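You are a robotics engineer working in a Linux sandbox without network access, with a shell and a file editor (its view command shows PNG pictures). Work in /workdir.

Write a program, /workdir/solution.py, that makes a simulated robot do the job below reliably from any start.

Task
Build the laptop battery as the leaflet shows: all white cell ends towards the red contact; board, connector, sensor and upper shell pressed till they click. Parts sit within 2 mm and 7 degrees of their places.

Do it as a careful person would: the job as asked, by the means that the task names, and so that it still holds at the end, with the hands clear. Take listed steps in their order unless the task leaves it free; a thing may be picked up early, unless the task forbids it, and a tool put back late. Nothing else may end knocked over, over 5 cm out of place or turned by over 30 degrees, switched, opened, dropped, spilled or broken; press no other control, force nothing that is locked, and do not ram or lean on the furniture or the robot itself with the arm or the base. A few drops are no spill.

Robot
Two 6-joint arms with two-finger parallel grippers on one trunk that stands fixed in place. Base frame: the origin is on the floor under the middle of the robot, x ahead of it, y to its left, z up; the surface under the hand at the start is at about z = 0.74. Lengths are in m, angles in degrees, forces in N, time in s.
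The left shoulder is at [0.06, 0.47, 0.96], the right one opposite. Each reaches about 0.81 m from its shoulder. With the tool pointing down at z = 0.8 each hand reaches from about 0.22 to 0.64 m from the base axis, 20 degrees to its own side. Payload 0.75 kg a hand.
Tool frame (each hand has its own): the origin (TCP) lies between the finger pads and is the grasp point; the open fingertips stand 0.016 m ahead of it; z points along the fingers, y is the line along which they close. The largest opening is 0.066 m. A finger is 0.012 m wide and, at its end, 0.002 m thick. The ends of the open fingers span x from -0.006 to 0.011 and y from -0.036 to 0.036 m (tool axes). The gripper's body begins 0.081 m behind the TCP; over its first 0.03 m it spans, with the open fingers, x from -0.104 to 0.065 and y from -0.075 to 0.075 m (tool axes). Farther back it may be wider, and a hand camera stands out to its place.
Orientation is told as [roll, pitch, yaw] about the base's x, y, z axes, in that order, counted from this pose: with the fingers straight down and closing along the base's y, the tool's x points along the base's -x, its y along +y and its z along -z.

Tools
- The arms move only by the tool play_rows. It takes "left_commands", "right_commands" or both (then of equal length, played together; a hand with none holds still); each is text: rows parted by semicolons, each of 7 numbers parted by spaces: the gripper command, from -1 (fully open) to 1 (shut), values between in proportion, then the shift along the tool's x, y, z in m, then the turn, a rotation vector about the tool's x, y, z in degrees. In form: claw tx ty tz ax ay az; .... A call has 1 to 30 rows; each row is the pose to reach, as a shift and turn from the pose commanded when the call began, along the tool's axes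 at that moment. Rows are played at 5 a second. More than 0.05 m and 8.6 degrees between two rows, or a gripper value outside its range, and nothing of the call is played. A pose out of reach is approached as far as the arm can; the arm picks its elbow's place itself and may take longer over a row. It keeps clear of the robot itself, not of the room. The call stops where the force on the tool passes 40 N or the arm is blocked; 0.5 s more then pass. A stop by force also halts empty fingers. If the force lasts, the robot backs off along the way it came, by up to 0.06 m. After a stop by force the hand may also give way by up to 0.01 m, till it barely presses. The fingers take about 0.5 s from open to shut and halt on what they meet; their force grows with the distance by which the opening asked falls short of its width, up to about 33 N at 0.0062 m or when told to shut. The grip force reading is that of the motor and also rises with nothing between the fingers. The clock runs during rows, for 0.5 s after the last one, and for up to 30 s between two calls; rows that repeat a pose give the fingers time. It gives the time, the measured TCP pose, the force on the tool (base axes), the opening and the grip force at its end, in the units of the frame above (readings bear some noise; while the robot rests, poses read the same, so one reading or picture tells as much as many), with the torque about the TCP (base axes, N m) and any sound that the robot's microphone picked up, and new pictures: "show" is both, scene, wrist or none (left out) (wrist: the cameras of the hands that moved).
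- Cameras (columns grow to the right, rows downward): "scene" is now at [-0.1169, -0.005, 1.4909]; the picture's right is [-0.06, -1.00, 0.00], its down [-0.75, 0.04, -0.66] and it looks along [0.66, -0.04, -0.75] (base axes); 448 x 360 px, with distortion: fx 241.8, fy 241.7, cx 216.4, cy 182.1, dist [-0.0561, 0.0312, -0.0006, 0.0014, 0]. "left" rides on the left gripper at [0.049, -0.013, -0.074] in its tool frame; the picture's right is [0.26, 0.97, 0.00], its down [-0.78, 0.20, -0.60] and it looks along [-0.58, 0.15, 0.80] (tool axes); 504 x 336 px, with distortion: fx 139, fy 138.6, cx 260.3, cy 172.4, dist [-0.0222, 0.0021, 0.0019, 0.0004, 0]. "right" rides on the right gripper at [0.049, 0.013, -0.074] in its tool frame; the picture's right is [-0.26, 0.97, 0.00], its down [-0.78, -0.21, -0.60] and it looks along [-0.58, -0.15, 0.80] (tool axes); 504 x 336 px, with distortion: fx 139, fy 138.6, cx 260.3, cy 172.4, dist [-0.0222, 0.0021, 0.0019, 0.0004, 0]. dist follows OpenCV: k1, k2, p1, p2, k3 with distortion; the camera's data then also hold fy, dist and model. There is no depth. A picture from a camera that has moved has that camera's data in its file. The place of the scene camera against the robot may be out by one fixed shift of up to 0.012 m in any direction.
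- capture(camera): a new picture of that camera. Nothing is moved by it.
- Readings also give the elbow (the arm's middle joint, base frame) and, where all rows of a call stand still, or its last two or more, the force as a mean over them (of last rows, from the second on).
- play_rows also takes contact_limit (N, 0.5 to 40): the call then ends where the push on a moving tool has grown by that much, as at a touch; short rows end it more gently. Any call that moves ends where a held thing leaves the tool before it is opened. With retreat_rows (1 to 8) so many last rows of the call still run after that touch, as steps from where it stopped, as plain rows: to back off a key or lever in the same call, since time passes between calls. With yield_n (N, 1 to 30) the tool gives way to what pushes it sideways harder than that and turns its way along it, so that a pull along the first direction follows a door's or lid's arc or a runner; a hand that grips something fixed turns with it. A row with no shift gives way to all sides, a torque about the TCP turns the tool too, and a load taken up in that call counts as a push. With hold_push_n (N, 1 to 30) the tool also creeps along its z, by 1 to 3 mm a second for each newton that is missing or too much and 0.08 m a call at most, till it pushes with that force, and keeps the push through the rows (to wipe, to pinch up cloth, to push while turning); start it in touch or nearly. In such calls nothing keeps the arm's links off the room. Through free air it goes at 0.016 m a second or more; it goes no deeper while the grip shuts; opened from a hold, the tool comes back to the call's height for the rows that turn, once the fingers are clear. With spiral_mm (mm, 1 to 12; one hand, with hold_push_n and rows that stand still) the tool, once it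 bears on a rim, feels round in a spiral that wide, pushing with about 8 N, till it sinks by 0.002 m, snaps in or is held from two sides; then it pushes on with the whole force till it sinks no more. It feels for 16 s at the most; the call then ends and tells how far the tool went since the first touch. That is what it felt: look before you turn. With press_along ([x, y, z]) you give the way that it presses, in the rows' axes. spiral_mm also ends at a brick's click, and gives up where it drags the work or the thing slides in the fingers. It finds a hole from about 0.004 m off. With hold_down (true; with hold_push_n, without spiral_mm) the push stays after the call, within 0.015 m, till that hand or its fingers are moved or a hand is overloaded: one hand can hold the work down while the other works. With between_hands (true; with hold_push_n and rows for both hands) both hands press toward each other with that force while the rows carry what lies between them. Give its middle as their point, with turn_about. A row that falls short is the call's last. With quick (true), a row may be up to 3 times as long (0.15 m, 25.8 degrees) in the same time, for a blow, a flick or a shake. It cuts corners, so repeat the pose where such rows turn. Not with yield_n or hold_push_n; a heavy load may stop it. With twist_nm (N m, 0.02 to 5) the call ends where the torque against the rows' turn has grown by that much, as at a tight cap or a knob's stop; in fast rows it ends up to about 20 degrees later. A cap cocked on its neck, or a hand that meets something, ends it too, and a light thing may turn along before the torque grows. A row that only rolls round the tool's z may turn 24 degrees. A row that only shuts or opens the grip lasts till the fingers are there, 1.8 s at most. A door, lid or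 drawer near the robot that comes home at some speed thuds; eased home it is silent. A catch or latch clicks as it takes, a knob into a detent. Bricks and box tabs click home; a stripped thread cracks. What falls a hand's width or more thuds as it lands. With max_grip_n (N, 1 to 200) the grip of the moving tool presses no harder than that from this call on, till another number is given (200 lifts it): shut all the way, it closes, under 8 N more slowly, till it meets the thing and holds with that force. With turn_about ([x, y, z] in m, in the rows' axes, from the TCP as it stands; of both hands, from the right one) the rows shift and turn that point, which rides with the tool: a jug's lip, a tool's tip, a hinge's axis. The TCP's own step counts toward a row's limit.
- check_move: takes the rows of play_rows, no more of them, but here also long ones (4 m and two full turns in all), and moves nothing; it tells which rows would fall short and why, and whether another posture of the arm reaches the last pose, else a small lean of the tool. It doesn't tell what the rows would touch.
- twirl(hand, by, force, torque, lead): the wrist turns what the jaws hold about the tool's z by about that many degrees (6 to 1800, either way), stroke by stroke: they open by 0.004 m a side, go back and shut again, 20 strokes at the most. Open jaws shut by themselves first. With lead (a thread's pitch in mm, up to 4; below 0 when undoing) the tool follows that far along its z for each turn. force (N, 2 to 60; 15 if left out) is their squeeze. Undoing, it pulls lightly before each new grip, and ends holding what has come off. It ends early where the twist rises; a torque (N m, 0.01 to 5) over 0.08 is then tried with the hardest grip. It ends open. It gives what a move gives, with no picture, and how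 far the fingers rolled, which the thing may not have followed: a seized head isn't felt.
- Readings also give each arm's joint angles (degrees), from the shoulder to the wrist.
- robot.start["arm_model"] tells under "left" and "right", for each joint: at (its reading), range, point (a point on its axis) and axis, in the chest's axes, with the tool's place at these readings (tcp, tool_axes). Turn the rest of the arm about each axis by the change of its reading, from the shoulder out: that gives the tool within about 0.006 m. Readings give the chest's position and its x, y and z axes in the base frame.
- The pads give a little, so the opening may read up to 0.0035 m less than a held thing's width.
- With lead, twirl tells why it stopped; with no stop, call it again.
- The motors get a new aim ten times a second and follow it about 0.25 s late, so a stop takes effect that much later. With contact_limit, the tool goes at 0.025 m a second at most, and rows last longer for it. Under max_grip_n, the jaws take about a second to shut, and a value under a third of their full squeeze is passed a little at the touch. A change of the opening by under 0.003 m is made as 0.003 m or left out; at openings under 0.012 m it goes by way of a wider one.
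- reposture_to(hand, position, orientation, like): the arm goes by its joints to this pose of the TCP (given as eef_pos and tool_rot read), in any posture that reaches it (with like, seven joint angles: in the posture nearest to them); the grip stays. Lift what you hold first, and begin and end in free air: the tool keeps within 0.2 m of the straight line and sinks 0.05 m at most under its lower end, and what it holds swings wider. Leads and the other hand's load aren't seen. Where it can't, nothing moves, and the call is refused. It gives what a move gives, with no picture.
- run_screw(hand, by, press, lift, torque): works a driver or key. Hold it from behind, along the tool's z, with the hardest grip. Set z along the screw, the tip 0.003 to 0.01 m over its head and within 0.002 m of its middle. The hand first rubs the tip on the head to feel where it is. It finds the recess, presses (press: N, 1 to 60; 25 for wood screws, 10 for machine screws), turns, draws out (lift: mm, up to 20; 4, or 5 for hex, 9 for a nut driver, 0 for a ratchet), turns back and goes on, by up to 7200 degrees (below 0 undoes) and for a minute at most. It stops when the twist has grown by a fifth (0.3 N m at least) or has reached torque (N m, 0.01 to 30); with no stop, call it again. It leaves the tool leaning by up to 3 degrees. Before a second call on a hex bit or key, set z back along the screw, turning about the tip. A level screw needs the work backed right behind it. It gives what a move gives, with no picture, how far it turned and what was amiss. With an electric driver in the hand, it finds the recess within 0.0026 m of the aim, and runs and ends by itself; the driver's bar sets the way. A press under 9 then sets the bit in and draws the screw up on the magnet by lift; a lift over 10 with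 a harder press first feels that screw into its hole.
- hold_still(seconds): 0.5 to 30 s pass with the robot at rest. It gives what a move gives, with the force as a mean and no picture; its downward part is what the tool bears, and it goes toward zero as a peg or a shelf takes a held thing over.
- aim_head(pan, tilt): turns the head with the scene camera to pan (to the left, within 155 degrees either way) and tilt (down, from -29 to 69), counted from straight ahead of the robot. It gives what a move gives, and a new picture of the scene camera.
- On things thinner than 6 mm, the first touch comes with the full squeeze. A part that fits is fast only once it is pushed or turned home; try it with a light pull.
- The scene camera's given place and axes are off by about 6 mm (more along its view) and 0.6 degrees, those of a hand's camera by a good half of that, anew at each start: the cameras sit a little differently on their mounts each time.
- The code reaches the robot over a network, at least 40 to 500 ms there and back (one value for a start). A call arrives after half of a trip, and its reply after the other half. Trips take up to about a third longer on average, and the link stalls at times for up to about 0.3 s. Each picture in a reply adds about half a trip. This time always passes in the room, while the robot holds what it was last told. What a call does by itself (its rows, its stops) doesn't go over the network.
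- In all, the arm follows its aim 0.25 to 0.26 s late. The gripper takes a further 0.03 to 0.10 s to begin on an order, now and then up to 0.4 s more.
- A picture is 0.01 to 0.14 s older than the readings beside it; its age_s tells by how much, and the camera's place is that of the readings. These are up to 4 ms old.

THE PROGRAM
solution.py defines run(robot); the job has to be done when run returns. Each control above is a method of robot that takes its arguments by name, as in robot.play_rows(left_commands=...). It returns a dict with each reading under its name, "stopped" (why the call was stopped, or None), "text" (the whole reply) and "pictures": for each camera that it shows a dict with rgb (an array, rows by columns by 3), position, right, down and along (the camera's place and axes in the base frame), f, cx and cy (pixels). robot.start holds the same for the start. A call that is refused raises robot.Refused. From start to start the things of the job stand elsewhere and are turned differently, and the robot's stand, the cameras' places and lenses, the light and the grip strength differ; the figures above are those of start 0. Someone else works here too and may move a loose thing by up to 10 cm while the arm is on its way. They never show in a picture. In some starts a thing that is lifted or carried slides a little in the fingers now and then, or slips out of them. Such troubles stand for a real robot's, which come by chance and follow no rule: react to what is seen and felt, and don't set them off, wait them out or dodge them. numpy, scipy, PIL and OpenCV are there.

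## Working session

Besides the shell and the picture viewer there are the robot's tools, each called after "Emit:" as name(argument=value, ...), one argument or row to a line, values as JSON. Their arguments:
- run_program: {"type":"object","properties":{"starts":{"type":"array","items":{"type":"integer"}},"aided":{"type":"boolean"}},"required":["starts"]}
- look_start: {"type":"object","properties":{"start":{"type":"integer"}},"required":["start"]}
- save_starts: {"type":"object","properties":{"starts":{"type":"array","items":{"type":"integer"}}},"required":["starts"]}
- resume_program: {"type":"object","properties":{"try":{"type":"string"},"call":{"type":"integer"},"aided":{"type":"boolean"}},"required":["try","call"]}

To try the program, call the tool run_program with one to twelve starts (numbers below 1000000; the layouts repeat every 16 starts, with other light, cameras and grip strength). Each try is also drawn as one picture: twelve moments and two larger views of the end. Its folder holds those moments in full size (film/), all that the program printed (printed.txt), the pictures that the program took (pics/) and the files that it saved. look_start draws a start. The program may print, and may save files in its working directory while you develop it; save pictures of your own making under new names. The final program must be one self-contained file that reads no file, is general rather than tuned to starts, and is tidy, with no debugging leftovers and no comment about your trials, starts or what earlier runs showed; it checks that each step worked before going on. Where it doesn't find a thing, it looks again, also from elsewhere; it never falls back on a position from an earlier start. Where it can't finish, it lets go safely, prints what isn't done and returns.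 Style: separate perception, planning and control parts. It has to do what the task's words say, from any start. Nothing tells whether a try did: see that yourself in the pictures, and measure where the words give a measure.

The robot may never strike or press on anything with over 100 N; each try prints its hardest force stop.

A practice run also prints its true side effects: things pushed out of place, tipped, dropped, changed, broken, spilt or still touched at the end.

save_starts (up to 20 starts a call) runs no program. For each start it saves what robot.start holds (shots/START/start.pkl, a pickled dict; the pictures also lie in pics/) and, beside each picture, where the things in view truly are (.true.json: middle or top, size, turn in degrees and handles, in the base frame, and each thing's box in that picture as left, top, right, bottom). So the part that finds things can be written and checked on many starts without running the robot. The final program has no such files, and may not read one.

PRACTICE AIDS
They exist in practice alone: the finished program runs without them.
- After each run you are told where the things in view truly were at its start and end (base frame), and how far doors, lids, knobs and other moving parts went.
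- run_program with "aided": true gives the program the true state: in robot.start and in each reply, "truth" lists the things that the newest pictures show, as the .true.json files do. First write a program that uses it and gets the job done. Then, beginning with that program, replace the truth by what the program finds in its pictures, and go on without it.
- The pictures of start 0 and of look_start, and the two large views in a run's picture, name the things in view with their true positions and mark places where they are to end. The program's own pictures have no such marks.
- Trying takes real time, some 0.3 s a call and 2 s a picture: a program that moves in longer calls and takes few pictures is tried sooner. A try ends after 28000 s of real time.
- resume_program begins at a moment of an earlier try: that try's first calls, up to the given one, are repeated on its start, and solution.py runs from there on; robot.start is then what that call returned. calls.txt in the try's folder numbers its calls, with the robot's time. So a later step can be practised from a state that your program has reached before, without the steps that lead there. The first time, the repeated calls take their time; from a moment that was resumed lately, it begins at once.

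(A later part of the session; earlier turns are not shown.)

```bash
cd /workdir && cat src/d_detect.py
```

```text
# ======================================================================================
# Perception: finding things anywhere on the table
# ======================================================================================

def level(xs, ys, z):
    return np.stack(np.broadcast_arrays(xs[:, None], ys, z), -1)


def sample(view, image, points):
    """What an image that goes with the view holds at a grid of points; zero outside it."""
    points = apply(inv(view.pose), points)
    pixels = np.where(points[..., 2:] > 0.3 * np.abs(points).max(-1, keepdims=True), view.pixels(points), -9)
    return cv2.remap(image, pixels.astype(np.float32), None, cv2.INTER_LINEAR)


def tones(rgb):
    """Two colour ratios and, with less weight, the brightness."""
    logs = np.log(np.asarray(rgb, np.float32) + 12)
    return np.stack([logs[..., 0] - logs[..., 1], logs[..., 2] - logs[..., 1], 0.8 * logs.mean(-1)], -1)


def nearness(seen, colour):
    """From 0 to 1: how near tones are to a colour, told against the colour of the table."""
    own = tones(colour)
    width = 0.4 * np.linalg.norm(own - tones(TABLE_TONE))
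    return np.exp(-((seen - own) ** 2).sum(-1) / (2 * width ** 2)).astype(np.float32)


def table_gain(view, shell):
    """The factors that give the table round the shell its usual colour."""
    colours = sample(view, view.rgb, apply(shell, level(np.arange(-170, 170, 5.0), np.arange(-420, 280, 5.0), 0.0)))
    colours = colours[colours.mean(-1) > 70]
    return TABLE_TONE / np.median(colours, 0) if len(colours) > 300 else np.ones(3)


def likeness(view, body, others=(), slack=0.0):
    """How much a body, shifted by up to `slack` mm, brings the expected tones nearer to the
    picture: as a sum over pixels and as a share. None where too little of it shows."""
    shape, T = body
    corners = apply(inv(view.pose) @ T, np.concatenate(shape.corners))
    pixels = view.pixels(corners)
    if corners[:, 2].min() < 20 or view.inside(pixels).mean() < 0.5:
        return None
    step = np.ptp(pixels, axis=0).max() // 90 + 1
    pad = int(round(slack * view.lens[0, 0] / corners[:, 2].mean() / step))
    low = np.floor(pixels.min(0) - 4 * step)
    size = np.ceil((pixels.max(0) - low) / step + 4).astype(int)
    grid = low + step * (np.stack(np.meshgrid(*map(np.arange, 2 * size)), -1) / 2 - 0.25)
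    rays, eye, fine = view.rays(grid), view.pose[:3, 3], grid.shape[:2]
    (depth, colour), (behind, backdrop) = cast([body], eye, rays), cast(others, eye, rays)
    shown = (depth < behind) & view.inside(grid, 0).ravel()
    if shown.sum() < max(24, 0.3 * np.isfinite(depth).sum()):
        return None
    window = cv2.warpAffine(cv2.GaussianBlur(view.rgb, (0, 0), 0.4 * step) if step > 1 else view.rgb,
                            np.c_[step * np.eye(2), low - step * pad], tuple(size + 2 * pad),
                            flags=cv2.WARP_INVERSE_MAP | cv2.INTER_LINEAR, borderMode=cv2.BORDER_REPLICATE)

    def coarse(values):
        values = cv2.GaussianBlur(np.float32(values).reshape(*fine, -1), (0, 0), 1.5)
        return cv2.resize(values, tuple(size), interpolation=cv2.INTER_AREA)

    near = cv2.dilate(coarse(shown), np.ones((7, 7))) > 0.2
    bare = near & (coarse(np.isfinite(depth) | np.isfinite(behind)) < 0.05)
    if bare.any():
        backdrop[np.isinf(behind)] = np.median(window[pad:pad + size[1], pad:pad + size[0]][bare], 0)
    with_it, without = (tones(coarse(c))[near] for c in (np.where(shown[:, None], colour, backdrop), backdrop))
    seen = np.lib.stride_tricks.sliding_window_view(tones(window), near.shape + (3,))[:, :, 0]
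    seen = seen[:, :, near].reshape(-1, *with_it.shape)
    misfit, plain = (((seen - expected) ** 2).sum((1, 2)) for expected in (with_it, without))
    best = (plain - misfit).argmax()
    return (plain[best] - misfit[best]) * step ** 2, 1 - misfit[best] / plain[best]


def pins_seen(view, T, others):
    """How much a picture speaks for a connector's pins being on the side that its pose says:
    their stripes are looked for on both sides."""
    eye, along, total = view.pose[:3, 3], np.arange(-14, 14.1, 0.5), 0.0
    for side in 1, -1:
        points = apply(T, level(np.array([-1.0, 0, 1]), along, side * CONNECTOR.half[2]))
        facing = side * T[:3, 2] @ unit(eye - points[1].mean(0))
        pixels = view.project(points[1])
        shown = view.inside(pixels) & (cast(others, eye, points[1] - eye)[0] > 1)
        period = PIN_PITCH * np.linalg.norm(np.diff(pixels, axis=0), axis=1).mean() / 0.5
        if facing > 0.4 and shown.sum() > 24 and period > 3.8:
            colours = np.log(sample(view, view.rgb, points).mean(0)[shown] + 12)
            warmth = colours[:, 0] - colours[:, 2]
            warmth -= np.polyval(np.polyfit(along[shown], warmth, 2), along[shown])
            swing_seen = 2 * abs(warmth @ np.exp(2j * np.pi * along[shown] / PIN_PITCH)) / shown.sum()
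            share = swing_seen / (0.3 * np.exp(-16 / period ** 2))
            note("  pins side %d facing %.2f shown %d period %.1f swing %.3f share %.2f" % (side, facing, shown.sum(), period, swing_seen, share))  #dev
            total += side * np.clip(3 * share - 1, -1, 1) * facing * shown.mean() * period
    return total


def find_shell(view):
    """The pose of the lower shell by its looks from above, and how well they match."""
    step, eye = 3.0, view.pose[:3, 3]
    xs, ys = np.arange(180, 820, step), np.arange(-620, 620, step)
    plan = sample(view, view.rgb, level(xs, ys, TABLE_Z + 5))
    patch = level(np.arange(-49, 50, 1.0), np.arange(-139, 140, 1.0), TABLE_Z + 5)
    best = -1.0, None
    for yaw in (0, -6, 6, 180):
        rays = (patch + 450 * X - eye).reshape(-1, 3)
        T = shift(450, 0, TABLE_Z) @ turn(Z, yaw)
        looks = cast([(SHELL, T), (NEST, T)], eye, rays)[1].reshape(patch.shape).astype(np.float32)
        looks = cv2.resize(cv2.GaussianBlur(looks, (0, 0), 3), None, fx=1 / step, fy=1 / step, interpolation=cv2.INTER_AREA)
        _, score, _, (column, row) = cv2.minMaxLoc(cv2.matchTemplate(plan, looks, cv2.TM_CCOEFF_NORMED))
        if score > best[0]:
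            best = score, shift(xs[row] + 48, ys[column] + 138, TABLE_Z) @ turn(Z, yaw)
    return best


class Survey:
    """Pictures of the table from many places, taken together. Known bodies are left out of
    account; those of the backdrop may have something lying on them."""

    STEP = 2.5
    XS, YS = np.arange(200, 800, STEP), np.arange(-600, 600, STEP)

    def __init__(self, views, known, backdrop=()):
        self.views, self.known, self.backdrop = views, known, list(backdrop)
        self.open = [self.open_pixels(view, view.hand + known) for view in views]
        self.tones = [tones(view.rgb) for view in views]
        self.on_rest = cv2.blur(np.float32(self.plan(PINK, level(self.XS, self.YS, TABLE_Z + 6)) > 0.25), (17, 17))

    @staticmethod
    def open_pixels(view, bodies):
        """1 where a picture shows none of the bodies."""
        grid = np.stack(np.meshgrid(np.arange(1, view.width, 3), np.arange(1, view.height, 3)), -1)
        free = np.isinf(cast(bodies, view.pose[:3, 3], view.rays(grid))[0]).reshape(grid.shape[:2])
        return cv2.resize(cv2.erode(np.float32(free), np.ones((3, 3))), (view.width, view.height))

    def sharpness(self, view, points):
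        """Pixels for each square mm of table at these points."""
        rays = points - view.pose[:3, 3]
        return view.lens[0, 0] ** 2 * np.abs(rays[..., 2]) / np.linalg.norm(rays, axis=-1) ** 3

    def plan(self, colour, points):
        """How much the pictures together show a colour at a grid of points."""
        total, weight = 0.0, 0.01
        for view, seen, free in zip(self.views, self.tones, self.open):
            trust = np.minimum(self.sharpness(view, points), 0.15) * sample(view, free, points)
            total, weight = total + trust * sample(view, nearness(seen, colour), points), weight + trust
        return np.float32(total / weight)

    def marks(self, mark, count, liking):
        """The likeliest places of a mark, as poses, and how much each is on a rest."""
        points, half = level(self.XS, self.YS, TABLE_Z + mark.height), np.array([mark.width, mark.length]) / 2
        plan, yaws, scores = self.plan(mark.colour, points), np.arange(0, 180, 6), []
        span = np.arange(-int(half[1] / self.STEP) - 8, int(half[1] / self.STEP) + 9) * self.STEP
        for yaw in yaws:
            local = apply(turn(Z, -yaw), level(span, span, 0.0))[..., :2]

            def mean(centre, size):
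                box = np.clip(0.5 - (np.abs(local - centre) - size).max(-1) / self.STEP, 0, 1)
                return cv2.filter2D(plan, -1, np.float32(box / box.sum()))

            flanks = [mean(side * (half + 7) * axis, np.where(axis, 3, half)) for axis in np.eye(2) for side in (-1, 1)]
            scores.append(mean(0, half) - 0.5 * np.max(flanks, 0) - 0.6 * np.mean(flanks, 0))
        best, yaw = np.max(scores, 0), yaws[np.argmax(scores, 0)]
        best *= np.exp(3 * liking(points, self.on_rest))
        for _ in range(count):
            cell = np.unravel_index(best.argmax(), best.shape)
            spot = shift(points[cell]) @ turn(Z, yaw[cell])
            yield spot, float(self.on_rest[cell])
            best[(np.abs(apply(inv(spot), points)[..., :2]) < half * (1, 1.5) + (6, 0)).all(-1)] = -1

    def judge(self, kind, mark, spot, grounds):
        """The share of the pictures' tones that a part at a spot explains at best, and its pose."""
        point = spot[None, None, :3, 3]
        worth = [float((self.sharpness(view, point) * sample(view, free, point))[0, 0])
                 for view, free in zip(self.views, self.open)]
        views = [self.views[k] for k in np.argsort(worth)[::-1][:3] if worth[k] > 0]
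        best = -1.0, spot
        for rest, ground in itertools.product(mark.rests, grounds):
            T = spot @ rest @ shift(np.negative(mark.middle))
            T[2, 3] = TABLE_Z + ground + np.abs(T[2, :3]) @ kind.half
            shares = [likeness(view, (kind.shape, T), view.hand + self.known + self.backdrop, 6) for view in views]
            shares = [share[1] for share in shares if share]
            if shares and np.median(shares) > best[0]:
                best = np.median(shares), T
        return best

    def find(self, kind, mark, count, liking):
        """Scores and poses of things that may be parts of a kind; liking(points, on_rest) adds to the score."""
        for spot, on_rest in self.marks(mark, count, liking):
            in_shell = any(shape.clearance(apply(inv(T), np.r_[spot[:2, 3], TABLE_Z])) < 0.1 for shape, T in self.backdrop)
            grounds = (FLOOR, RIM) if in_shell else (REST_HEIGHT * min(1, 2.5 * on_rest),)
            share, T = self.judge(kind, mark, spot, grounds)
            yield share + liking(spot[:3, 3], on_rest), T

    def clutter(self, parts):
        """What else is on the table. Space is free over bare table and where pictures look through
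        it at bare table. That makes thin things too low, and wide ones that hide nothing too high."""
        plain = [(np.abs(seen - tones(TABLE_TONE)) < (0.09, 0.09, 0.2)).all(-1) * free
                 for seen, free in zip(self.tones, self.open)]
        pink = [np.float32(nearness(seen, PINK) > 0.3) * free for seen, free in zip(self.tones, self.open)]
        bare = list(map(np.maximum, plain, pink))

        def share(images, height):
            points = level(Clutter.XS, Clutter.YS, TABLE_Z + height)
            shown, seen = (sum(map(sample, self.views, each, itertools.repeat(points))) for each in (images, self.open))
            return shown / (seen + 0.1)

        known = np.any([shape.clearance(apply(inv(T), level(Clutter.XS, Clutter.YS, T[2, 3]))) < 18
                        for shape, T in parts], 0)
        low = share(bare, 3) > 0.35
        standing, heights = ~low & ~known & (np.cumsum(low, 0) > 2), np.zeros(low.shape, np.float32)
        flat = cv2.erode(np.uint8(standing & (np.cumsum(low[::-1], 0)[::-1] > 12)), np.ones((15, 15)))
        flat = cv2.dilate(flat, np.ones((25, 25))) > 0
        for height in range(15, 120, 15):
            standing &= cv2.erode(share(bare, height), np.ones((3, 3))) < 0.35
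            heights[standing] = 1.5 * height + 10
            standing &= ~flat
        rests = cv2.morphologyEx(np.uint8(share(pink, REST_HEIGHT) > 0.4), cv2.MORPH_CLOSE, np.ones((9, 9))) > 0
        return Clutter(heights, (known | (share(plain, 3) > 0.45)) & ~rests)


class Clutter:
    """Maps of how high other things may stand on the table, and of how much of it is bare."""

    STEP = 6.0
    XS, YS = np.arange(200, 800, STEP), np.arange(-600, 600, STEP)

    def __init__(self, heights, bare):
        self.heights = cv2.dilate(heights, np.ones((5, 5)))
        for _ in range(8):
            self.heights = np.maximum(self.heights, cv2.dilate(self.heights, np.ones((3, 3))) - 3 * self.STEP)
        self.room = cv2.distanceTransform(np.uint8(bare), cv2.DIST_L2, 3) * self.STEP

    def at(self, image, points):
        cells = np.rint((points[..., :2] - (self.XS[0], self.YS[0])) / self.STEP).astype(int)
        return image[cells[..., 0].clip(0, len(self.XS) - 1), cells[..., 1].clip(0, len(self.YS) - 1)]

    def depth(self, points):
        """How deep each set of points reaches into what may stand there."""
        heights = self.at(self.heights, points)
        return np.where(heights > 0, TABLE_Z + heights - points[..., 2], 0).max(-1).clip(0)
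```

```bash
cd /workdir && grep -l "no click was heard" runs/*/printed.txt; grep -h "no click was heard" runs/*/printed.txt | sort | uniq -c; cat dev/ed.py; cat dev/cases.py; cat dev/trace.py; grep -ho "heard[^.]*\." runs/017*/log.txt | sort | uniq -c | sort -rn | head
```

```text
runs/017_start75/printed.txt
      1 The connector sits in its place, but no click was heard.
def sub(f,a,b,n=1):
    s=open('/workdir/src/'+f).read(); assert s.count(a)>=1,(f,a[:70]); assert n==0 or s.count(a)==n,(f,a[:70],s.count(a)); open('/workdir/src/'+f,'w').write(s.replace(a,b))
def span(f,a,b,new):
    "replace from the start of a up to (not including) b; b=None: to the end"
    s=open('/workdir/src/'+f).read(); i=s.index(a); j=len(s) if b is None else s.index(b,i+1); open('/workdir/src/'+f,'w').write(s[:i]+new+s[j:])
from lib import *
def cases(run):
    out=[]
    for f in sorted(glob.glob('/workdir/runs/%s*/cases.pkl'%run)):
        for c in pickle.load(open(f,'rb')): c['dir']=os.path.dirname(f); c['name']=c['dir'].split('/')[-1][:3]+'_'+c['dir'].split('start')[-1]+':%d'%c['fit']; out.append(c)
    return out
@functools.lru_cache(None)
def pics_of(d,side):
    fs=sorted(glob.glob('%s/pics/*_%s.json'%(d,side)),key=lambda f:int(os.path.basename(f).split('_')[0])); js=[json.load(open(f)) for f in fs]
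    return fs,js,np.array([j['position'] for j in js])*1000
def view_of(c,w):
    fs,js,P=pics_of(c['dir'],w['side']); s=1 if w['side']=='left' else -1
    T=Chain([60,470*s,960]).forward(w['q']); p=apply(T,[49,-13*s,-74])
    n=np.array([int(os.path.basename(f).split('_')[0]) for f in fs])
    d=np.linalg.norm(P-p,axis=1); k=np.argmin(d+0.02*abs(n-w['n']*1.08)) if 'told' not in w else np.argmin(np.linalg.norm(P-w['told'],axis=1)+1e-4*abs(n-w['n']))
    j=dict(js[k]); j['rgb']=cv2.imread(fs[k][:-5]+'.png')[:,:,::-1]
    v=View(j,w['gain']); v.pose,v.tool,v.gap,v.q=w['pose'],w['tool'],w['gap'],w['q']; v.off=apply(inv(T),P[k]); v.file=fs[k]; v.side=w['side']; return v
def crop(v,T,kind,size=420,hmax=65,gamma=.6,flip=-1):
    px=v.project(apply(T,np.concatenate(kind.shape.corners)))
    lo,hi=px.min(0).clip(0),px.max(0).clip(max=(503,335)); m=(lo+hi)/2; h=min(max(hi-lo)/2+6,hmax)
    z=size/2/h*flip; M=np.array([[z,0,size/2-z*m[0]],[0,z,size/2-z*m[1]]])
    im=cv2.warpAffine(v.rgb.clip(0,255).astype(np.uint8)[:,:,::-1],M,(size,size),flags=cv2.INTER_CUBIC)
    return ((im/255.)**gamma*255).astype(np.uint8),M
def draw(im,M,v,bodies,others=(),col=(255,0,255)):
    o=Outline(v,bodies,others,400)
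    if len(o.edge):
        for u,w in o.locate(o.edges(bodies))[0]@M[:,:2].T+M[:,2]:
            if 0<=u<im.shape[1]-1 and 0<=w<im.shape[0]-1: im[int(w+.5),int(u+.5)]=col
    return im
import pickle, time, os
np.set_printoptions(suppress=True,linewidth=220,precision=2)
TR=dict(calls=[],fits=[],t0=time.time(),ims=[],n=0,verbose=True)
def trace_call(arm,free):
    TR['calls'].append((arm.side,arm.chain.inverse(arm.command),arm.q.copy(),arm.way.copy(),free,arm.reply['t'],np.r_[arm.reply[arm.side+'_wrist_force'],arm.reply[arm.side+'_wrist_torque']],arm.gap,arm.opening))
    TR['t']=arm.reply['t']
    txt=[l for l in arm.reply['text'].split('\n') if any(k in l for k in('sound','click','thud','crack','heard'))]
    if txt: note('SOUND',txt)
    if arm.reply['stopped']: note('STOPPED',str(arm.reply['stopped'])[:160].replace('\n',' '))
    if 'out of reach' in arm.reply['text']: note('SHORT',[l[:170] for l in arm.reply['text'].split('\n') if 'out of reach' in l])
    if truth_of(arm.reply): TR['truth']=truth_of(arm.reply)
def fmt(a):
    if hasattr(a,'_fields'): return ' '.join('%s %.1f'%x for x in zip(a._fields,a))
    if isinstance(a,np.ndarray): return '['+' '.join('%.1f'%x for x in a.ravel())+']'
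    if isinstance(a,list) and a and isinstance(a[0],tuple): return ' '.join('('+','.join(str(x) if not isinstance(x,(float,np.floating)) else '%g'%round(float(x),2) for x in t)+')' for t in a)
    return str(a)
def note(*a):
    with open('log.txt','a') as f: print('[%d %.0f]'%(TR['robot']._n,TR.get('t',0)),*map(fmt,a),file=f)
def trace_start(job):
    TR['robot']=job.rig.robot; TR['job']=job
    if 'dev_start' in globals(): dev_start(job)
def state_of(job):
    B=job.bench
    return dict(n=TR['robot']._n,shell=B.shell,play=B.play,clutter=B.clutter.__dict__,
        parts=[dict(p.__dict__,kind=KINDS.index(p.kind),holder=None,place=None if p.place is None else [q is p.place for q in p.kind.places].index(True)) for p in B.parts],
        arms=[dict(cal=(a.calibration.x,a.calibration.P,a.calibration.q),lag=(a.lag.x,a.lag.P),mount=a.mount,gain=a.gain,way=a.way,opening=a.opening,command=a.command) for a in job.rig.arms])
def trace_step(job,kind,place):
    k=[p is place for _,p in job.steps].index(True); note('=== STEP',k,kind.name,'cpu %.0f'%time.process_time())
    os.makedirs('st',exist_ok=True); pickle.dump(state_of(job),open('st/%d.pkl'%k,'wb'))
def picture_of(view,bodies,others=(),label='',size=330,focus=None):
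    o=Outline(view,bodies,others,400)
    px=o.locate(o.edges(bodies))[0] if len(o.edge) else np.array([[0,0],[view.width,view.height]])
    lo,hi=px.min(0)-10,px.max(0)+10
    if focus is not None: lo,hi=focus[:2],focus[2:]
    c,h=(np.add(lo,hi))/2,max(np.subtract(hi,lo).max()/2,35); z=size/(2*h)
    M=np.array([[-z,0,size/2+z*c[0]],[0,-z,size/2+z*c[1]]])
    im=cv2.warpAffine(view.rgb.clip(0,255).astype(np.uint8)[:,:,::-1],M,(size,size),flags=cv2.INTER_CUBIC)
    im=((im/255.)**.7*255).astype(np.uint8)
    for u,v in px@M[:,:2].T+M[:,2]:
        if 0<=u<size-1 and 0<=v<size-1: im[int(v+.5),int(u+.5)]=(255,0,255)
    cv2.putText(im,label,(3,13),0,.42,(0,255,255),1)
    return im
def keep_image(im):
    os.makedirs('fit',exist_ok=True); cv2.imwrite('fit/%03d.jpg'%TR['n'],im,[cv2.IMWRITE_JPEG_QUALITY,92]); TR['n']+=1
def trace_fit(tag,fit,*more):
    if not TR['verbose']: return
    view,place,others=fit.sights[-1]
    note(' fit',TR['n'],tag,'agr %.2f len %d'%(fit.agreement,fit.length),fit.x[:6],*more)
    keep_image(picture_of(view,place(fit.x),others,'%d %s %.2f'%(TR['n'],tag,fit.agreement)))
def trace_end():
    pickle.dump(TR['calls'],open('calls.pkl','wb')); note('real %.0f cpu %.0f'%(time.time()-TR['t0'],time.process_time()))
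def truth_of(o):
    t=o.get('truth',[]); return t['things'] if isinstance(t,dict) else t
def truth_pose(t):
    T=shift(np.array(t['centre'])*1000); n=t['name']
    if 'contact' in n: return T@turn(Z,t['yaw'])
    if n in('control board','connector','heat sensor'): return T@turn(Z,t['yaw']+270)@turn(Y,t['tilt'])
    return T@turn(Z,t['yaw']+90)@turn(X,0)
LIMIT,STEP_LIMIT=3200,600
class Enough(BaseException): pass
def trace_view(view): view.n=TR['robot']._n; view.truth=truth_of(view.arm.reply); view.side=view.arm.side; view.gain=view.arm.gain
def trace_move(job):
    if TR.get('t',0)>LIMIT or TR.get('t',0)-TR['t_step']>STEP_LIMIT: note('OUT OF TIME'); trace_end(); raise Enough
_step=trace_step
def trace_step(job,kind,place): TR['t_step']=TR.get('t',0); _step(job,kind,place)
_run=run
def run(robot):
    try: _run(robot)
    except Enough: print('out of time')
TR['cases']=[]
def true_frame(B):
    y=min((-90,-40,10,60,110,160),key=lambda y:abs(y-B.shell[1,3])); x=min((448,498),key=lambda x:abs(x-B.shell[0,3]))
    return B.shell@shift(-x,-y,-740)
def trace_case(B,part,views,spread,bodies,tag,T,seen):
    start=bodies(np.zeros(len(spread)),UPRIGHT)[0][1]; v=views[-1]; F=true_frame(B); true=None
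    ts=[t for t in v.truth if t['name']==part.kind.name]
    if ts:
        t=min(ts,key=lambda t:np.linalg.norm(apply(F,np.array(t['centre'])*1000)-start[:3,3])); c=apply(F,np.array(t['centre'])*1000)
        true=dict(t,at=c); d=T[:3,3]-c
        note('   truth',tag,'err',d,'tool',d@v.tool[:3,:3],'start off %.1f'%np.linalg.norm(start[:3,3]-c),'tilt',t['tilt'],'' if seen else 'UNSEEN')
    TR['cases'].append(dict(fit=TR['n']-1,tag=tag,kind=KINDS.index(part.kind),start=start,T=T,seen=seen,spread=np.array(spread),true=true,F=F,shell=B.shell,twins=part.twins,
        in_hand=part.in_hand,holder_gap=part.holder.gap if part.holder else None,others=[(KINDS.index(p.kind),p.pose) for p in B.parts if p is not part],
        views=[dict(n=w.n,side=w.side,pose=w.pose,tool=w.tool,gap=w.gap,gain=w.gain,q=w.q) for w in views]))
_end=trace_end
def trace_end(): pickle.dump(TR['cases'],open('cases.pkl','wb')); _end()
```

```bash
cd /workdir && cat src/c_fit.py | sed -n 1,272p
```

```text
# ======================================================================================
# Perception: pictures, and the fitting of shapes to their edges
# ======================================================================================

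class View:
    """One picture with its lens and the believed pose of its camera."""

    BLUR = 0.6

    def __init__(self, picture, gain=1.0):
        self.lens = np.array([[picture["f"], 0, picture["cx"]],
                              [0, picture["fy"], picture["cy"]], [0, 0, 1]])
        self.dist = np.array(picture["dist"], float)
        axes = np.array([picture["right"], picture["down"], picture["along"]], float).T
        self.told = pose(Rotation.from_matrix(axes).as_matrix(),
                         1000 * np.array(picture["position"]))
        self.pose = self.told.copy()
        self.rgb = np.asarray(picture["rgb"], np.float32) * np.float32(gain)
        self.height, self.width = self.rgb.shape[:2]
        self.arm = self.q = self.tool = self.gap = None

    def pixels(self, points):
        """Pixels of points that are given in the camera's frame."""
        depth = np.maximum(points[..., 2], 1.0)
        x, y = points[..., 0] / depth, points[..., 1] / depth
        k1, k2, p1, p2, k3 = self.dist
        r2 = np.minimum(x * x + y * y, 9.0)
        gain = 1 + r2 * (k1 + r2 * (k2 + r2 * k3))
        u = x * gain + 2 * p1 * x * y + p2 * (r2 + 2 * x * x)
        v = y * gain + p1 * (r2 + 2 * y * y) + 2 * p2 * x * y
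        return np.stack([u, v], -1) * self.lens.diagonal()[:2] + self.lens[:2, 2]

    def project(self, points):
        return self.pixels(apply(inv(self.pose), points))

    def rays(self, pixels):
        """Directions, in the base frame, in which pixels look."""
        flat = cv2.undistortPointsIter(np.array(pixels, float).reshape(-1, 1, 2), self.lens,
                                       self.dist, None, None, (3, 20, 1e-6)).reshape(-1, 2)
        return np.c_[flat, np.ones(len(flat))] @ self.pose[:3, :3].T

    def on_level(self, pixels, z):
        rays, eye = self.rays(pixels), self.pose[:3, 3]
        return eye + rays * ((z - eye[2]) / rays[:, 2:])

    def inside(self, pixels, margin=3):
        return ((pixels > margin) & (pixels < np.array([self.width, self.height]) - 1 - margin)).all(-1)

    @property
    def hand(self):
        """The fingers that stand in the picture."""
        return [] if self.tool is None else fingers(self.tool, self.gap)

    @functools.lru_cache(maxsize=8)
    def slopes(self, smooth):
        """The picture's gradient (rows, columns, direction, colour), a pixel weight that
        evens out strong and faint edges, and the local brightness."""
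        soft = cv2.GaussianBlur(self.rgb, (0, 0), smooth)
        slope = np.stack(np.gradient(soft, axis=(1, 0)), 2)
        step = np.sqrt((slope ** 2).sum((2, 3))) * np.float32(2.5 * self.width_of_edge(smooth))
        step = cv2.GaussianBlur(cv2.dilate(step, np.ones((5, 5))), (0, 0), 1.5)
        return slope, 1 / (step + 25), cv2.GaussianBlur(self.rgb.mean(2), (0, 0), 3)

    def width_of_edge(self, smooth):
        return np.sqrt(self.BLUR ** 2 + smooth ** 2 + 1 / 3)


def cast(bodies, eye, rays, shrink=0.0):
    """Depth and shaded colour of what rays meet among (shape, pose) pairs."""
    first = np.full(len(rays), np.inf)
    colour = np.tile(TABLE_TONE, (len(rays), 1))
    for shape, T in bodies:
        centre = T[:3, 3] - eye
        near = np.flatnonzero(centre @ centre - (rays @ centre) ** 2 / (rays ** 2).sum(1) < shape.radius ** 2)
        if len(near):
            t, tone, normal = shape.cast(-centre @ T[:3, :3], rays[near] @ T[:3, :3], shrink)
            hit = t < first[near]
            first[near[hit]] = t[hit]
            colour[near[hit]] = tone[hit] * (0.6 + 0.4 * np.maximum(normal[hit] @ T[2, :3], 0))[:, None]
    return first, colour


class Outline:
    """Points along the visible edges of some bodies, grouped into short pieces, each with
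    the contrast that the bodies' colours let one expect."""

    STEP, PIECE = 1.0, 9

    def __init__(self, view, bodies, others=(), reach=260.0):
        self.view = view
        self.eyes = [apply(inv(T), view.pose[:3, 3]) for _, T in bodies]
        edges = self.edges(bodies)
        probe = view.pixels(edges[:, :1] + np.linspace(0, 1, 9)[:, None] * np.diff(edges, axis=1))
        pace = np.linalg.norm(np.diff(probe, axis=1), axis=2).clip(1e-3, 150)
        run = np.c_[np.zeros(len(pace)), pace.cumsum(1)]
        count = np.ceil(run[:, -1] / self.STEP).astype(int)
        self.edge = np.repeat(np.arange(len(edges)), count)
        self.along = np.concatenate([np.interp((np.arange(n) + 0.5) / n * r[-1], r, np.linspace(0, 1, 9))
                                     for n, r in zip(count, run)])
        self.part = 1.0 / count[self.edge]
        self.length = run[self.edge, -1] * self.part
        self.piece = self.edge * 1000 + np.concatenate([np.arange(n) * max(1, round(n / self.PIECE)) // n
                                                        for n in count])
        points = self.points(edges)
        self.keep((points[:, 2] > 12) & view.inside(view.pixels(points), 4)
                  & (np.linalg.norm(points, axis=1) < reach))
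        eye, scene = view.pose[:3, 3], list(bodies) + list(others)
        rays = apply(view.pose, self.points(edges)) - eye
        self.keep(cast(scene, eye, rays, 0.03)[0] > 1)
        if not len(self.edge):
            self.expected = np.zeros((0, 3))
            return
        pixels, normals = self.locate(edges)
        first, count = np.unique(self.piece, return_index=True, return_counts=True)[1:]
        middle = first + count // 2
        ahead, behind = (cast(scene, eye, view.rays(pixels[middle] + side * normals[middle]))[1]
                         for side in (0.15, -0.15))
        self.expected = 2 * (ahead - behind) / (ahead + behind).mean(1, keepdims=True)

    def keep(self, chosen):
        self.edge, self.along = self.edge[chosen], self.along[chosen]
        self.part, self.length = self.part[chosen], self.length[chosen]
        self.piece = np.unique(self.piece[chosen], return_inverse=True)[1]

    def edges(self, bodies):
        camera = inv(self.view.pose)
        return np.concatenate([apply(camera @ T, shape.outline(eye))
                               for (shape, T), eye in zip(bodies, self.eyes)])

    def points(self, edges, ahead=0.0):
        t = (self.along + ahead * self.part)[:, None]
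        return edges[self.edge, 0] * (1 - t) + edges[self.edge, 1] * t

    def locate(self, edges):
        pixels = self.view.pixels(self.points(edges))
        run = self.view.pixels(self.points(edges, 0.1)) - pixels
        normals = run[:, ::-1] * [1, -1]
        return pixels, normals / (np.linalg.norm(normals, axis=1, keepdims=True) + 1e-12)

    def scores(self, points, normals, chosen, smooth):
        """From -1 to 1, for each of a stack of placings of the chosen points: how well the
        picture shows the expected contrasts there. Hue counts for more than shade."""
        view = self.view
        slope, weight, _ = view.slopes(smooth)
        wanted = 3 * self.expected - 2 * self.expected.mean(1, keepdims=True)
        wanted = (wanted / (np.linalg.norm(wanted, axis=1, keepdims=True) + 1))[self.piece[chosen]].astype(np.float32)
        at = view.pixels(points).astype(np.float32)
        total = 0.0
        for k in (0, 1):
            seen = cv2.remap(slope[:, :, k] * weight[..., None], at, None, cv2.INTER_LINEAR)
            total += seen.reshape(len(at), -1) @ (wanted * normals[:, k:k + 1]).ravel()
        return total * 2.5 * view.width_of_edge(smooth) / (np.linalg.norm(wanted, axis=1).sum() + 1e-6)

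    def agreement(self, bodies, smooth=0.6):
        if len(self.edge) < 10:
            return 0.0
        edges = self.edges(bodies)
        return float(self.scores(self.points(edges)[None], self.locate(edges)[1], slice(None), smooth)[0])

    def linearise(self, place, x, spread):
        """Some of the points, their normals, and how they move for each parameter's spread."""
        size = np.linalg.norm(self.expected, axis=1)[self.piece]
        chosen = np.flatnonzero(size >= min(0.3, np.median(size)))
        chosen = chosen[::1 + len(chosen) // 400]
        edges = self.edges(place(x))
        points, normals = self.points(edges)[chosen], self.locate(edges)[1][chosen]
        moves = np.stack([self.points(self.edges(place(x + 0.01 * e)))[chosen] - points for e in np.diag(spread)])
        across = ((self.view.pixels(points + moves) - self.view.pixels(points)) * normals).sum(2)
        return chosen, points, normals, 100 * moves, 100 * across

    def equations(self, place, x, smooth):
        """Normal equations for a step of the parameters x of place(x). The picture's gradient
        is explained by blurred edges whose contrasts are solved for along with the step."""
        view, size = self.view, len(x)
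        slope, weight, level = view.slopes(smooth)
        pixels, normals = self.locate(self.edges(place(x)))
        moves = np.stack([((view.pixels(self.points(self.edges(place(x + 0.01 * e)))) - pixels) * normals).sum(1)
                          for e in np.eye(size)], 1) * 100
        width = view.width_of_edge(smooth)
        radius = int(np.ceil(2.4 * width))
        grid = np.array([g for g in itertools.product(range(-radius, radius + 1), repeat=2)
                         if np.hypot(*g) <= radius + 0.5])
        near = np.rint(pixels).astype(int)[:, None] + grid
        offset = near - pixels[:, None]
        bell = np.exp(-(offset ** 2).sum(2) / (2 * width ** 2)) / (2 * np.pi * width ** 2)
        bell *= self.length[:, None] * view.inside(near, 0)
        flank = bell * (offset * normals[:, None]).sum(2) / width ** 2
        cells, row = np.unique(near[..., 1].clip(0, view.height - 1) * view.width
                               + near[..., 0].clip(0, view.width - 1), return_inverse=True)
        row = (2 * row.reshape(bell.shape)[..., None] + [0, 1]).ravel()
        starts = np.arange(len(pixels) + 1) * 2 * len(grid)

        def spread(values):
            return sparse.csc_matrix(((values[..., None] * normals[:, None]).ravel(), row, starts),
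                                     (2 * len(cells), len(pixels)))

        member = sparse.csr_matrix((np.ones(len(pixels)), self.piece, np.arange(len(pixels) + 1)))
        drawn, moved = (spread(bell) @ member).tocsr(), spread(flank)
        seen = slope.reshape(-1, 2, 3)[cells].reshape(-1, 3)
        even = np.repeat(weight.ravel()[cells], 2) * 3.3
        centre = near[:, len(grid) // 2]
        bright = member.T @ level[centre[:, 1].clip(0, view.height - 1),
                                  centre[:, 0].clip(0, view.width - 1)] / np.bincount(self.piece)
        likely = self.expected * bright[:, None]
        firm = 1 / (0.6 * np.linalg.norm(likely, axis=1) + 0.15 * bright + 3) ** 2
        trust = even
        for _ in range(2):
            weighted = sparse.diags(trust) @ drawn
            solver = splu((weighted.T @ weighted + sparse.diags(firm)).tocsc())
            contrast = solver.solve(weighted.T @ (seen * trust[:, None]) + firm[:, None] * likely)
            left = seen - drawn @ contrast
            used, misfit = trust, (left ** 2).sum(1) * even ** 2
            trust = even / np.sqrt(1 + np.repeat(misfit[::2] + misfit[1::2], 2) * width ** 2 / 0.2)
        H, g = np.zeros((size, size)), np.zeros(size)
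        for k in range(3):
            J = (moved @ (contrast[self.piece, k:k + 1] * moves)) * used[:, None]
            cross = weighted.T @ J
            H += J.T @ J - cross.T @ solver.solve(cross)
            g += J.T @ (left[:, k] * used)
        return H, g


class Fit:
    """Fits parameters, which are expected within `spread` of zero, to pictures. A sight is a
    view, a function from the parameters to (shape, pose) pairs, and bodies that may hide them."""

    def __init__(self, sights, spread, x=None, reach=260.0):
        self.sights, self.spread, self.reach = sights, np.asarray(spread, float), reach
        self.x = np.zeros(len(spread)) if x is None else np.array(x, float)
        self.information = np.zeros((len(spread), len(spread)))
        self.agreement = self.length = 0.0

    def outlines(self):
        found = [(Outline(view, place(self.x), others, self.reach), place) for view, place, others in self.sights]
        return [(outline, place) for outline, place in found if len(outline.edge) >= 10]

    def search(self, scales=(3.0, 1.6, 0.8), swarm=1500):
        """Move to the best agreement that a swarm finds as it is narrowed scale by scale."""
        parts = [(outline, *outline.linearise(place, self.x, self.spread)) for outline, place in self.outlines()]
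        if not parts:
            return self
        chance, size = np.random.default_rng(len(parts[0][2])), len(self.x)
        across = np.concatenate([part[-1] for part in parts], 1)
        steps = np.r_[np.zeros((1, size)), chance.normal(size=(swarm, size))]
        for scale in np.repeat(scales, 3):
            score = np.mean([outline.scores(points + np.tensordot(steps, moves, 1), normals, chosen, scale)
                             for outline, chosen, points, normals, moves, _ in parts], 0)
            best = steps[np.argsort(0.002 * ((steps + self.x / self.spread) ** 2).sum(1) - score)[:20]]
            tight = 4 * np.eye(size) + across @ across.T * size / (across.shape[1] * scale ** 2)
            noise = chance.normal(size=(300, size)) @ np.linalg.inv(np.linalg.cholesky(tight))
            steps = np.r_[best, np.repeat(best, 15, 0) + noise]
        self.x = self.x + best[0] * self.spread
        return self

    def refine(self, smoothing=(1.0, 0.6)):
        prior = np.diag(self.spread ** -2.0)
        for smooth in smoothing:
            outlines = self.outlines()
            for _ in range(5 if outlines else 0):
                H, g = map(sum, zip(*(outline.equations(place, self.x, smooth) for outline, place in outlines)))
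                step = np.linalg.solve(H + prior, g - prior @ self.x)
                self.x, self.information = self.x + 1.2 * step, H
                if step @ H @ step < 1.0:
                    break
        self.length = sum(len(outline.edge) for outline, _ in outlines)
        self.agreement = sum(len(outline.edge) * outline.agreement(place(self.x))
                             for outline, place in outlines) / max(self.length, 1)
        return self

    @property
    def covariance(self):
        return np.linalg.inv(self.information + np.diag(self.spread ** -2.0))
```

```bash
cd /workdir && grep -n "clicks\|clicked" src/*.py dev/trace.py dev/lib.py | cut -c1-170; cat dev/lib.py; sed -n 1,80p src/a_geom.py
```

```text
src/b_models.py:104:                 mouth=7.65, tilt=10.0, clicks=True, base=FLOOR, plain=0.8):
src/b_models.py:108:        self.mouth, self.tilt, self.clicks, self.plain = mouth, tilt, clicks, plain
src/b_models.py:120:                mouth=RIM - FLOOR, clicks=False, plain=plain)
src/b_models.py:168:            alike=turned(UPRIGHT, 10, Y), twins=[shift(0, 8.8, 0) @ turn(Z, 180)], mouth=18.0, tilt=8.0, clicks=False)
src/d_find.py:11:        self.place, self.clicked, self.confirmed, self.shaky = None, False, False, False
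src/g_arm.py:18:        self.gain, self.clicks, self.mishaps = 1.0, 0, []
src/g_arm.py:29:        self.clicks += bool(re.search("heard.*(snap|click)", reply["text"]))
src/i_fit.py:31:        part.twins, part.evidence, clicks = part.twins[:1], part.evidence[:1], arm.clicks
src/i_fit.py:36:            if arm.clicks > clicks:
src/i_fit.py:42:        if kind.clicks and arm.clicks == clicks:
src/i_fit.py:45:        part.lying, part.clicked = self.bench.seat(place) @ shift(0, 0, 1), kind.clicks and arm.clicks > clicks
src/i_fit.py:79:        arm, height, clicks = part.holder, np.inf, part.holder.clicks
src/i_fit.py:88:            if height < (2.2 if part.kind.clicks else 1.2) or before - 0.4 < height < 3.2 or arm.clicks > clicks:
src/i_fit.py:93:        """Press down harder and harder till something clicks. A slight slant keeps the shell from tipping."""
src/i_fit.py:94:        start, clicks = arm.tool, arm.clicks
src/i_fit.py:98:            if arm.clicks > clicks or arm.force > 33 or np.linalg.norm(arm.miss(start)) > 7:
src/i_fit.py:100:        return arm.clicks > clicks
src/i_fit.py:107:        for goal in () if seen or part.clicked else self.planner.closer_sights(view.arm, part.lying[:3, 3]):
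src/i_fit.py:112:        note("review", part.kind.name, offset.ravel(), part.clicked, seen)  #dev
src/i_fit.py:113:        if not seen and not part.clicked:
src/i_fit.py:116:        if part.clicked or not part.kind.clicks and max(np.abs(offset[:, :2]).max(), offset[:, 2].max()) < 3:
src/i_fit.py:144:        part.clicked |= self.press(arm, -bench.shell[:3, 0], 26 if kind.clicks else 8) and kind.clicks
src/i_fit.py:182:            lid.clicked = self.press(arm, 0 * X)
src/i_fit.py:184:            if lid.clicked:
import glob,pickle,sys,time,os,json
sys.path.insert(0,'/workdir/dev')
for _f in sorted(glob.glob('/workdir/src/[a-z]_*.py')): exec(compile(open(_f).read(),_f,'exec'))
from mont import mont,bgr,zoom
np.set_printoptions(suppress=True,linewidth=200,precision=2)
if 'TABLE_TONE' not in globals(): TABLE_TONE=np.array([125.,132,138])
def overlay(view,bodies,others=(),crop=None,z=4,gamma=0.6,reach=400,col=(0,255,0)):
    o=Outline(view,bodies,others,reach)
    px=o.locate(o.edges(bodies))[0] if len(o.edge) else np.zeros((0,2))
    if crop is None:
        lo=np.maximum(px.min(0)-8,0).astype(int); hi=np.minimum(px.max(0)+8,[view.width,view.height]).astype(int); crop=(*lo,*hi)
    im=bgr({'rgb':view.rgb.clip(0,255).astype(np.uint8)},crop,z,False,gamma)
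    for u,v in (px-crop[:2]+.5)*z:
        if 0<=u<im.shape[1] and 0<=v<im.shape[0]: im[int(v),int(u)]=col
    return im
def load(run): return pickle.load(open(glob.glob('/workdir/runs/%s/D.pkl'%run)[0],'rb'))
def pic(d): return d['o']['pictures'][d['side']]
def trace_fit(*a): pass
def trace_call(*a): pass
def note(*a): pass
def survey(s):
    D=load('012_start%d'%s); views=[]
    for d in D['views']:
        v=View(d['pic']); v.pose,v.tool,v.gap,v.q,v.side=d['pose'],d['tool'],d['gap'],d['q'],d['side']; views.append(v)
    S=View(D['scene']); S.rgb*=table_gain(S,D['shell'])
    for vs in(views[:9],views[9:]):
        g=np.median([table_gain(v,D['shell']) for v in vs[:4]],0)
        for v in vs: v.rgb*=g
    return D,views,S
def truth_pose(t):
    T=shift(np.array(t['centre'])*1000); n=t['name']
    if 'contact' in n: return T@turn(Z,t['yaw'])
    if n in('control board','connector','heat sensor'): return T@turn(Z,t['yaw']+270)@turn(Y,t['tilt'])
    return T@turn(Z,t['yaw']+90)@turn(X,0)
def truth_parts(s):
    names={k.name:k for k in KINDS}; seen={}
    for f in sorted(glob.glob('/workdir/shots/%d/pics/*.true.json'%(s%16))):
        for t in json.load(open(f))['things']:
            if t['name'] in names: seen[tuple(t['centre'])]=(names[t['name']],truth_pose(t))
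    return list(seen.values())

SHELL_AT=lambda s:np.array([448+50*(s%16 in(9,10,11)),[-40,60,-90,60,160,10,110,10,-40,-40,60,60,-40,-40,110,60][s%16],740.])
class FakeArm:
    def __init__(s,side):
        s.side,s.sign=side,1 if side=='left' else -1; s.chain=Chain([60,470*s.sign,960]); s.calibration=Calibration(s.chain); s.opening=66; s.mishaps=[]
        s.q=s.calibration.posture(pointing([300,380*s.sign,1010],-30*s.sign))
    def solids(s): return []
    tool=property(lambda s:s.calibration.tool(s.q))
def describe(T):
    return 'lean %.0f'%np.degrees(np.arccos(-T[2,2]))
def load_state(run,k):
    S=pickle.load(open(glob.glob('/workdir/runs/%s*/st/%d.pkl'%(run,k))[0],'rb')); B=Bench(); B.shell,B.play=S['shell'],S['play']
    B.clutter=Clutter.__new__(Clutter); B.clutter.__dict__.update(S['clutter'])
    for d in S['parts']:
        p=Part(KINDS[d['kind']],d['lying']); p.__dict__.update(d,kind=p.kind); p.place=None if d['place'] is None else p.kind.places[d['place']]; B.parts.append(p)
    arms=[FakeArm('left'),FakeArm('right')]
    for a,d in zip(arms,S['arms']): a.calibration.x,a.calibration.P,a.calibration.q=d['cal']
    return B,arms,Planner(B,arms)
def trace_case(*a): pass
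import collections
import functools
import itertools
import re

import cv2
import numpy as np
from scipy import sparse
from scipy.sparse.linalg import splu
from scipy.spatial import ConvexHull
from scipy.spatial.transform import Rotation

# ======================================================================================
# Geometry. Lengths are in mm, angles in degrees, poses are 4 x 4 matrices.
# ======================================================================================

X, Y, Z = np.eye(3)
TABLE_Z = 740.0


def unit(v):
    return np.asarray(v, float) / np.linalg.norm(v)


def pose(R=np.eye(3), t=(0, 0, 0)):
    T = np.eye(4)
    T[:3, :3], T[:3, 3] = R, t
    return T


def shift(*t):
    return pose(t=t[0] if len(t) == 1 else t)


def turn(axis, angle=1.0):
    return pose(cv2.Rodrigues(np.radians(np.asarray(axis, float) * angle))[0])


def inv(T):
    return np.linalg.inv(T)


def apply(T, points):
    """Points moved by a pose, or by each of a stack of poses."""
    offset = T[:3, 3] if T.ndim == 2 else T[..., None, :3, 3]
    return np.asarray(points, float) @ np.swapaxes(T[..., :3, :3], -1, -2) + offset


def from_vector(v):
    """The pose for a shift and a rotation vector."""
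    return shift(v[:3]) @ turn(v[3:])


def to_vector(T):
    return np.r_[T[:3, 3], Rotation.from_matrix(T[:3, :3]).as_rotvec(degrees=True)]


def about(frame, v):
    """The motion v, told in the given frame, as a motion of the frame's parent."""
    return frame @ from_vector(v) @ inv(frame)


def distance(A, B):
    """How far two poses lie apart, in mm and degrees."""
    v = to_vector(inv(A) @ B)
    return np.linalg.norm(v[:3]), np.linalg.norm(v[3:])


def between(A, B, step=30.0, angle=6.0):
    """Poses along the straight way from A to B, without A."""
    v = to_vector(inv(A) @ B)
    count = int(max(np.linalg.norm(v[:3]) / step, np.linalg.norm(v[3:]) / angle)) + 1
    return [A @ from_vector(v * k / count) for k in range(1, count + 1)]


def swing(a, b):
    """The least turn that takes direction a to direction b."""
    axis = np.cross(a, b)
    return turn(axis / (np.linalg.norm(axis) + 1e-12), np.degrees(np.arctan2(np.linalg.norm(axis), a @ b)))
```

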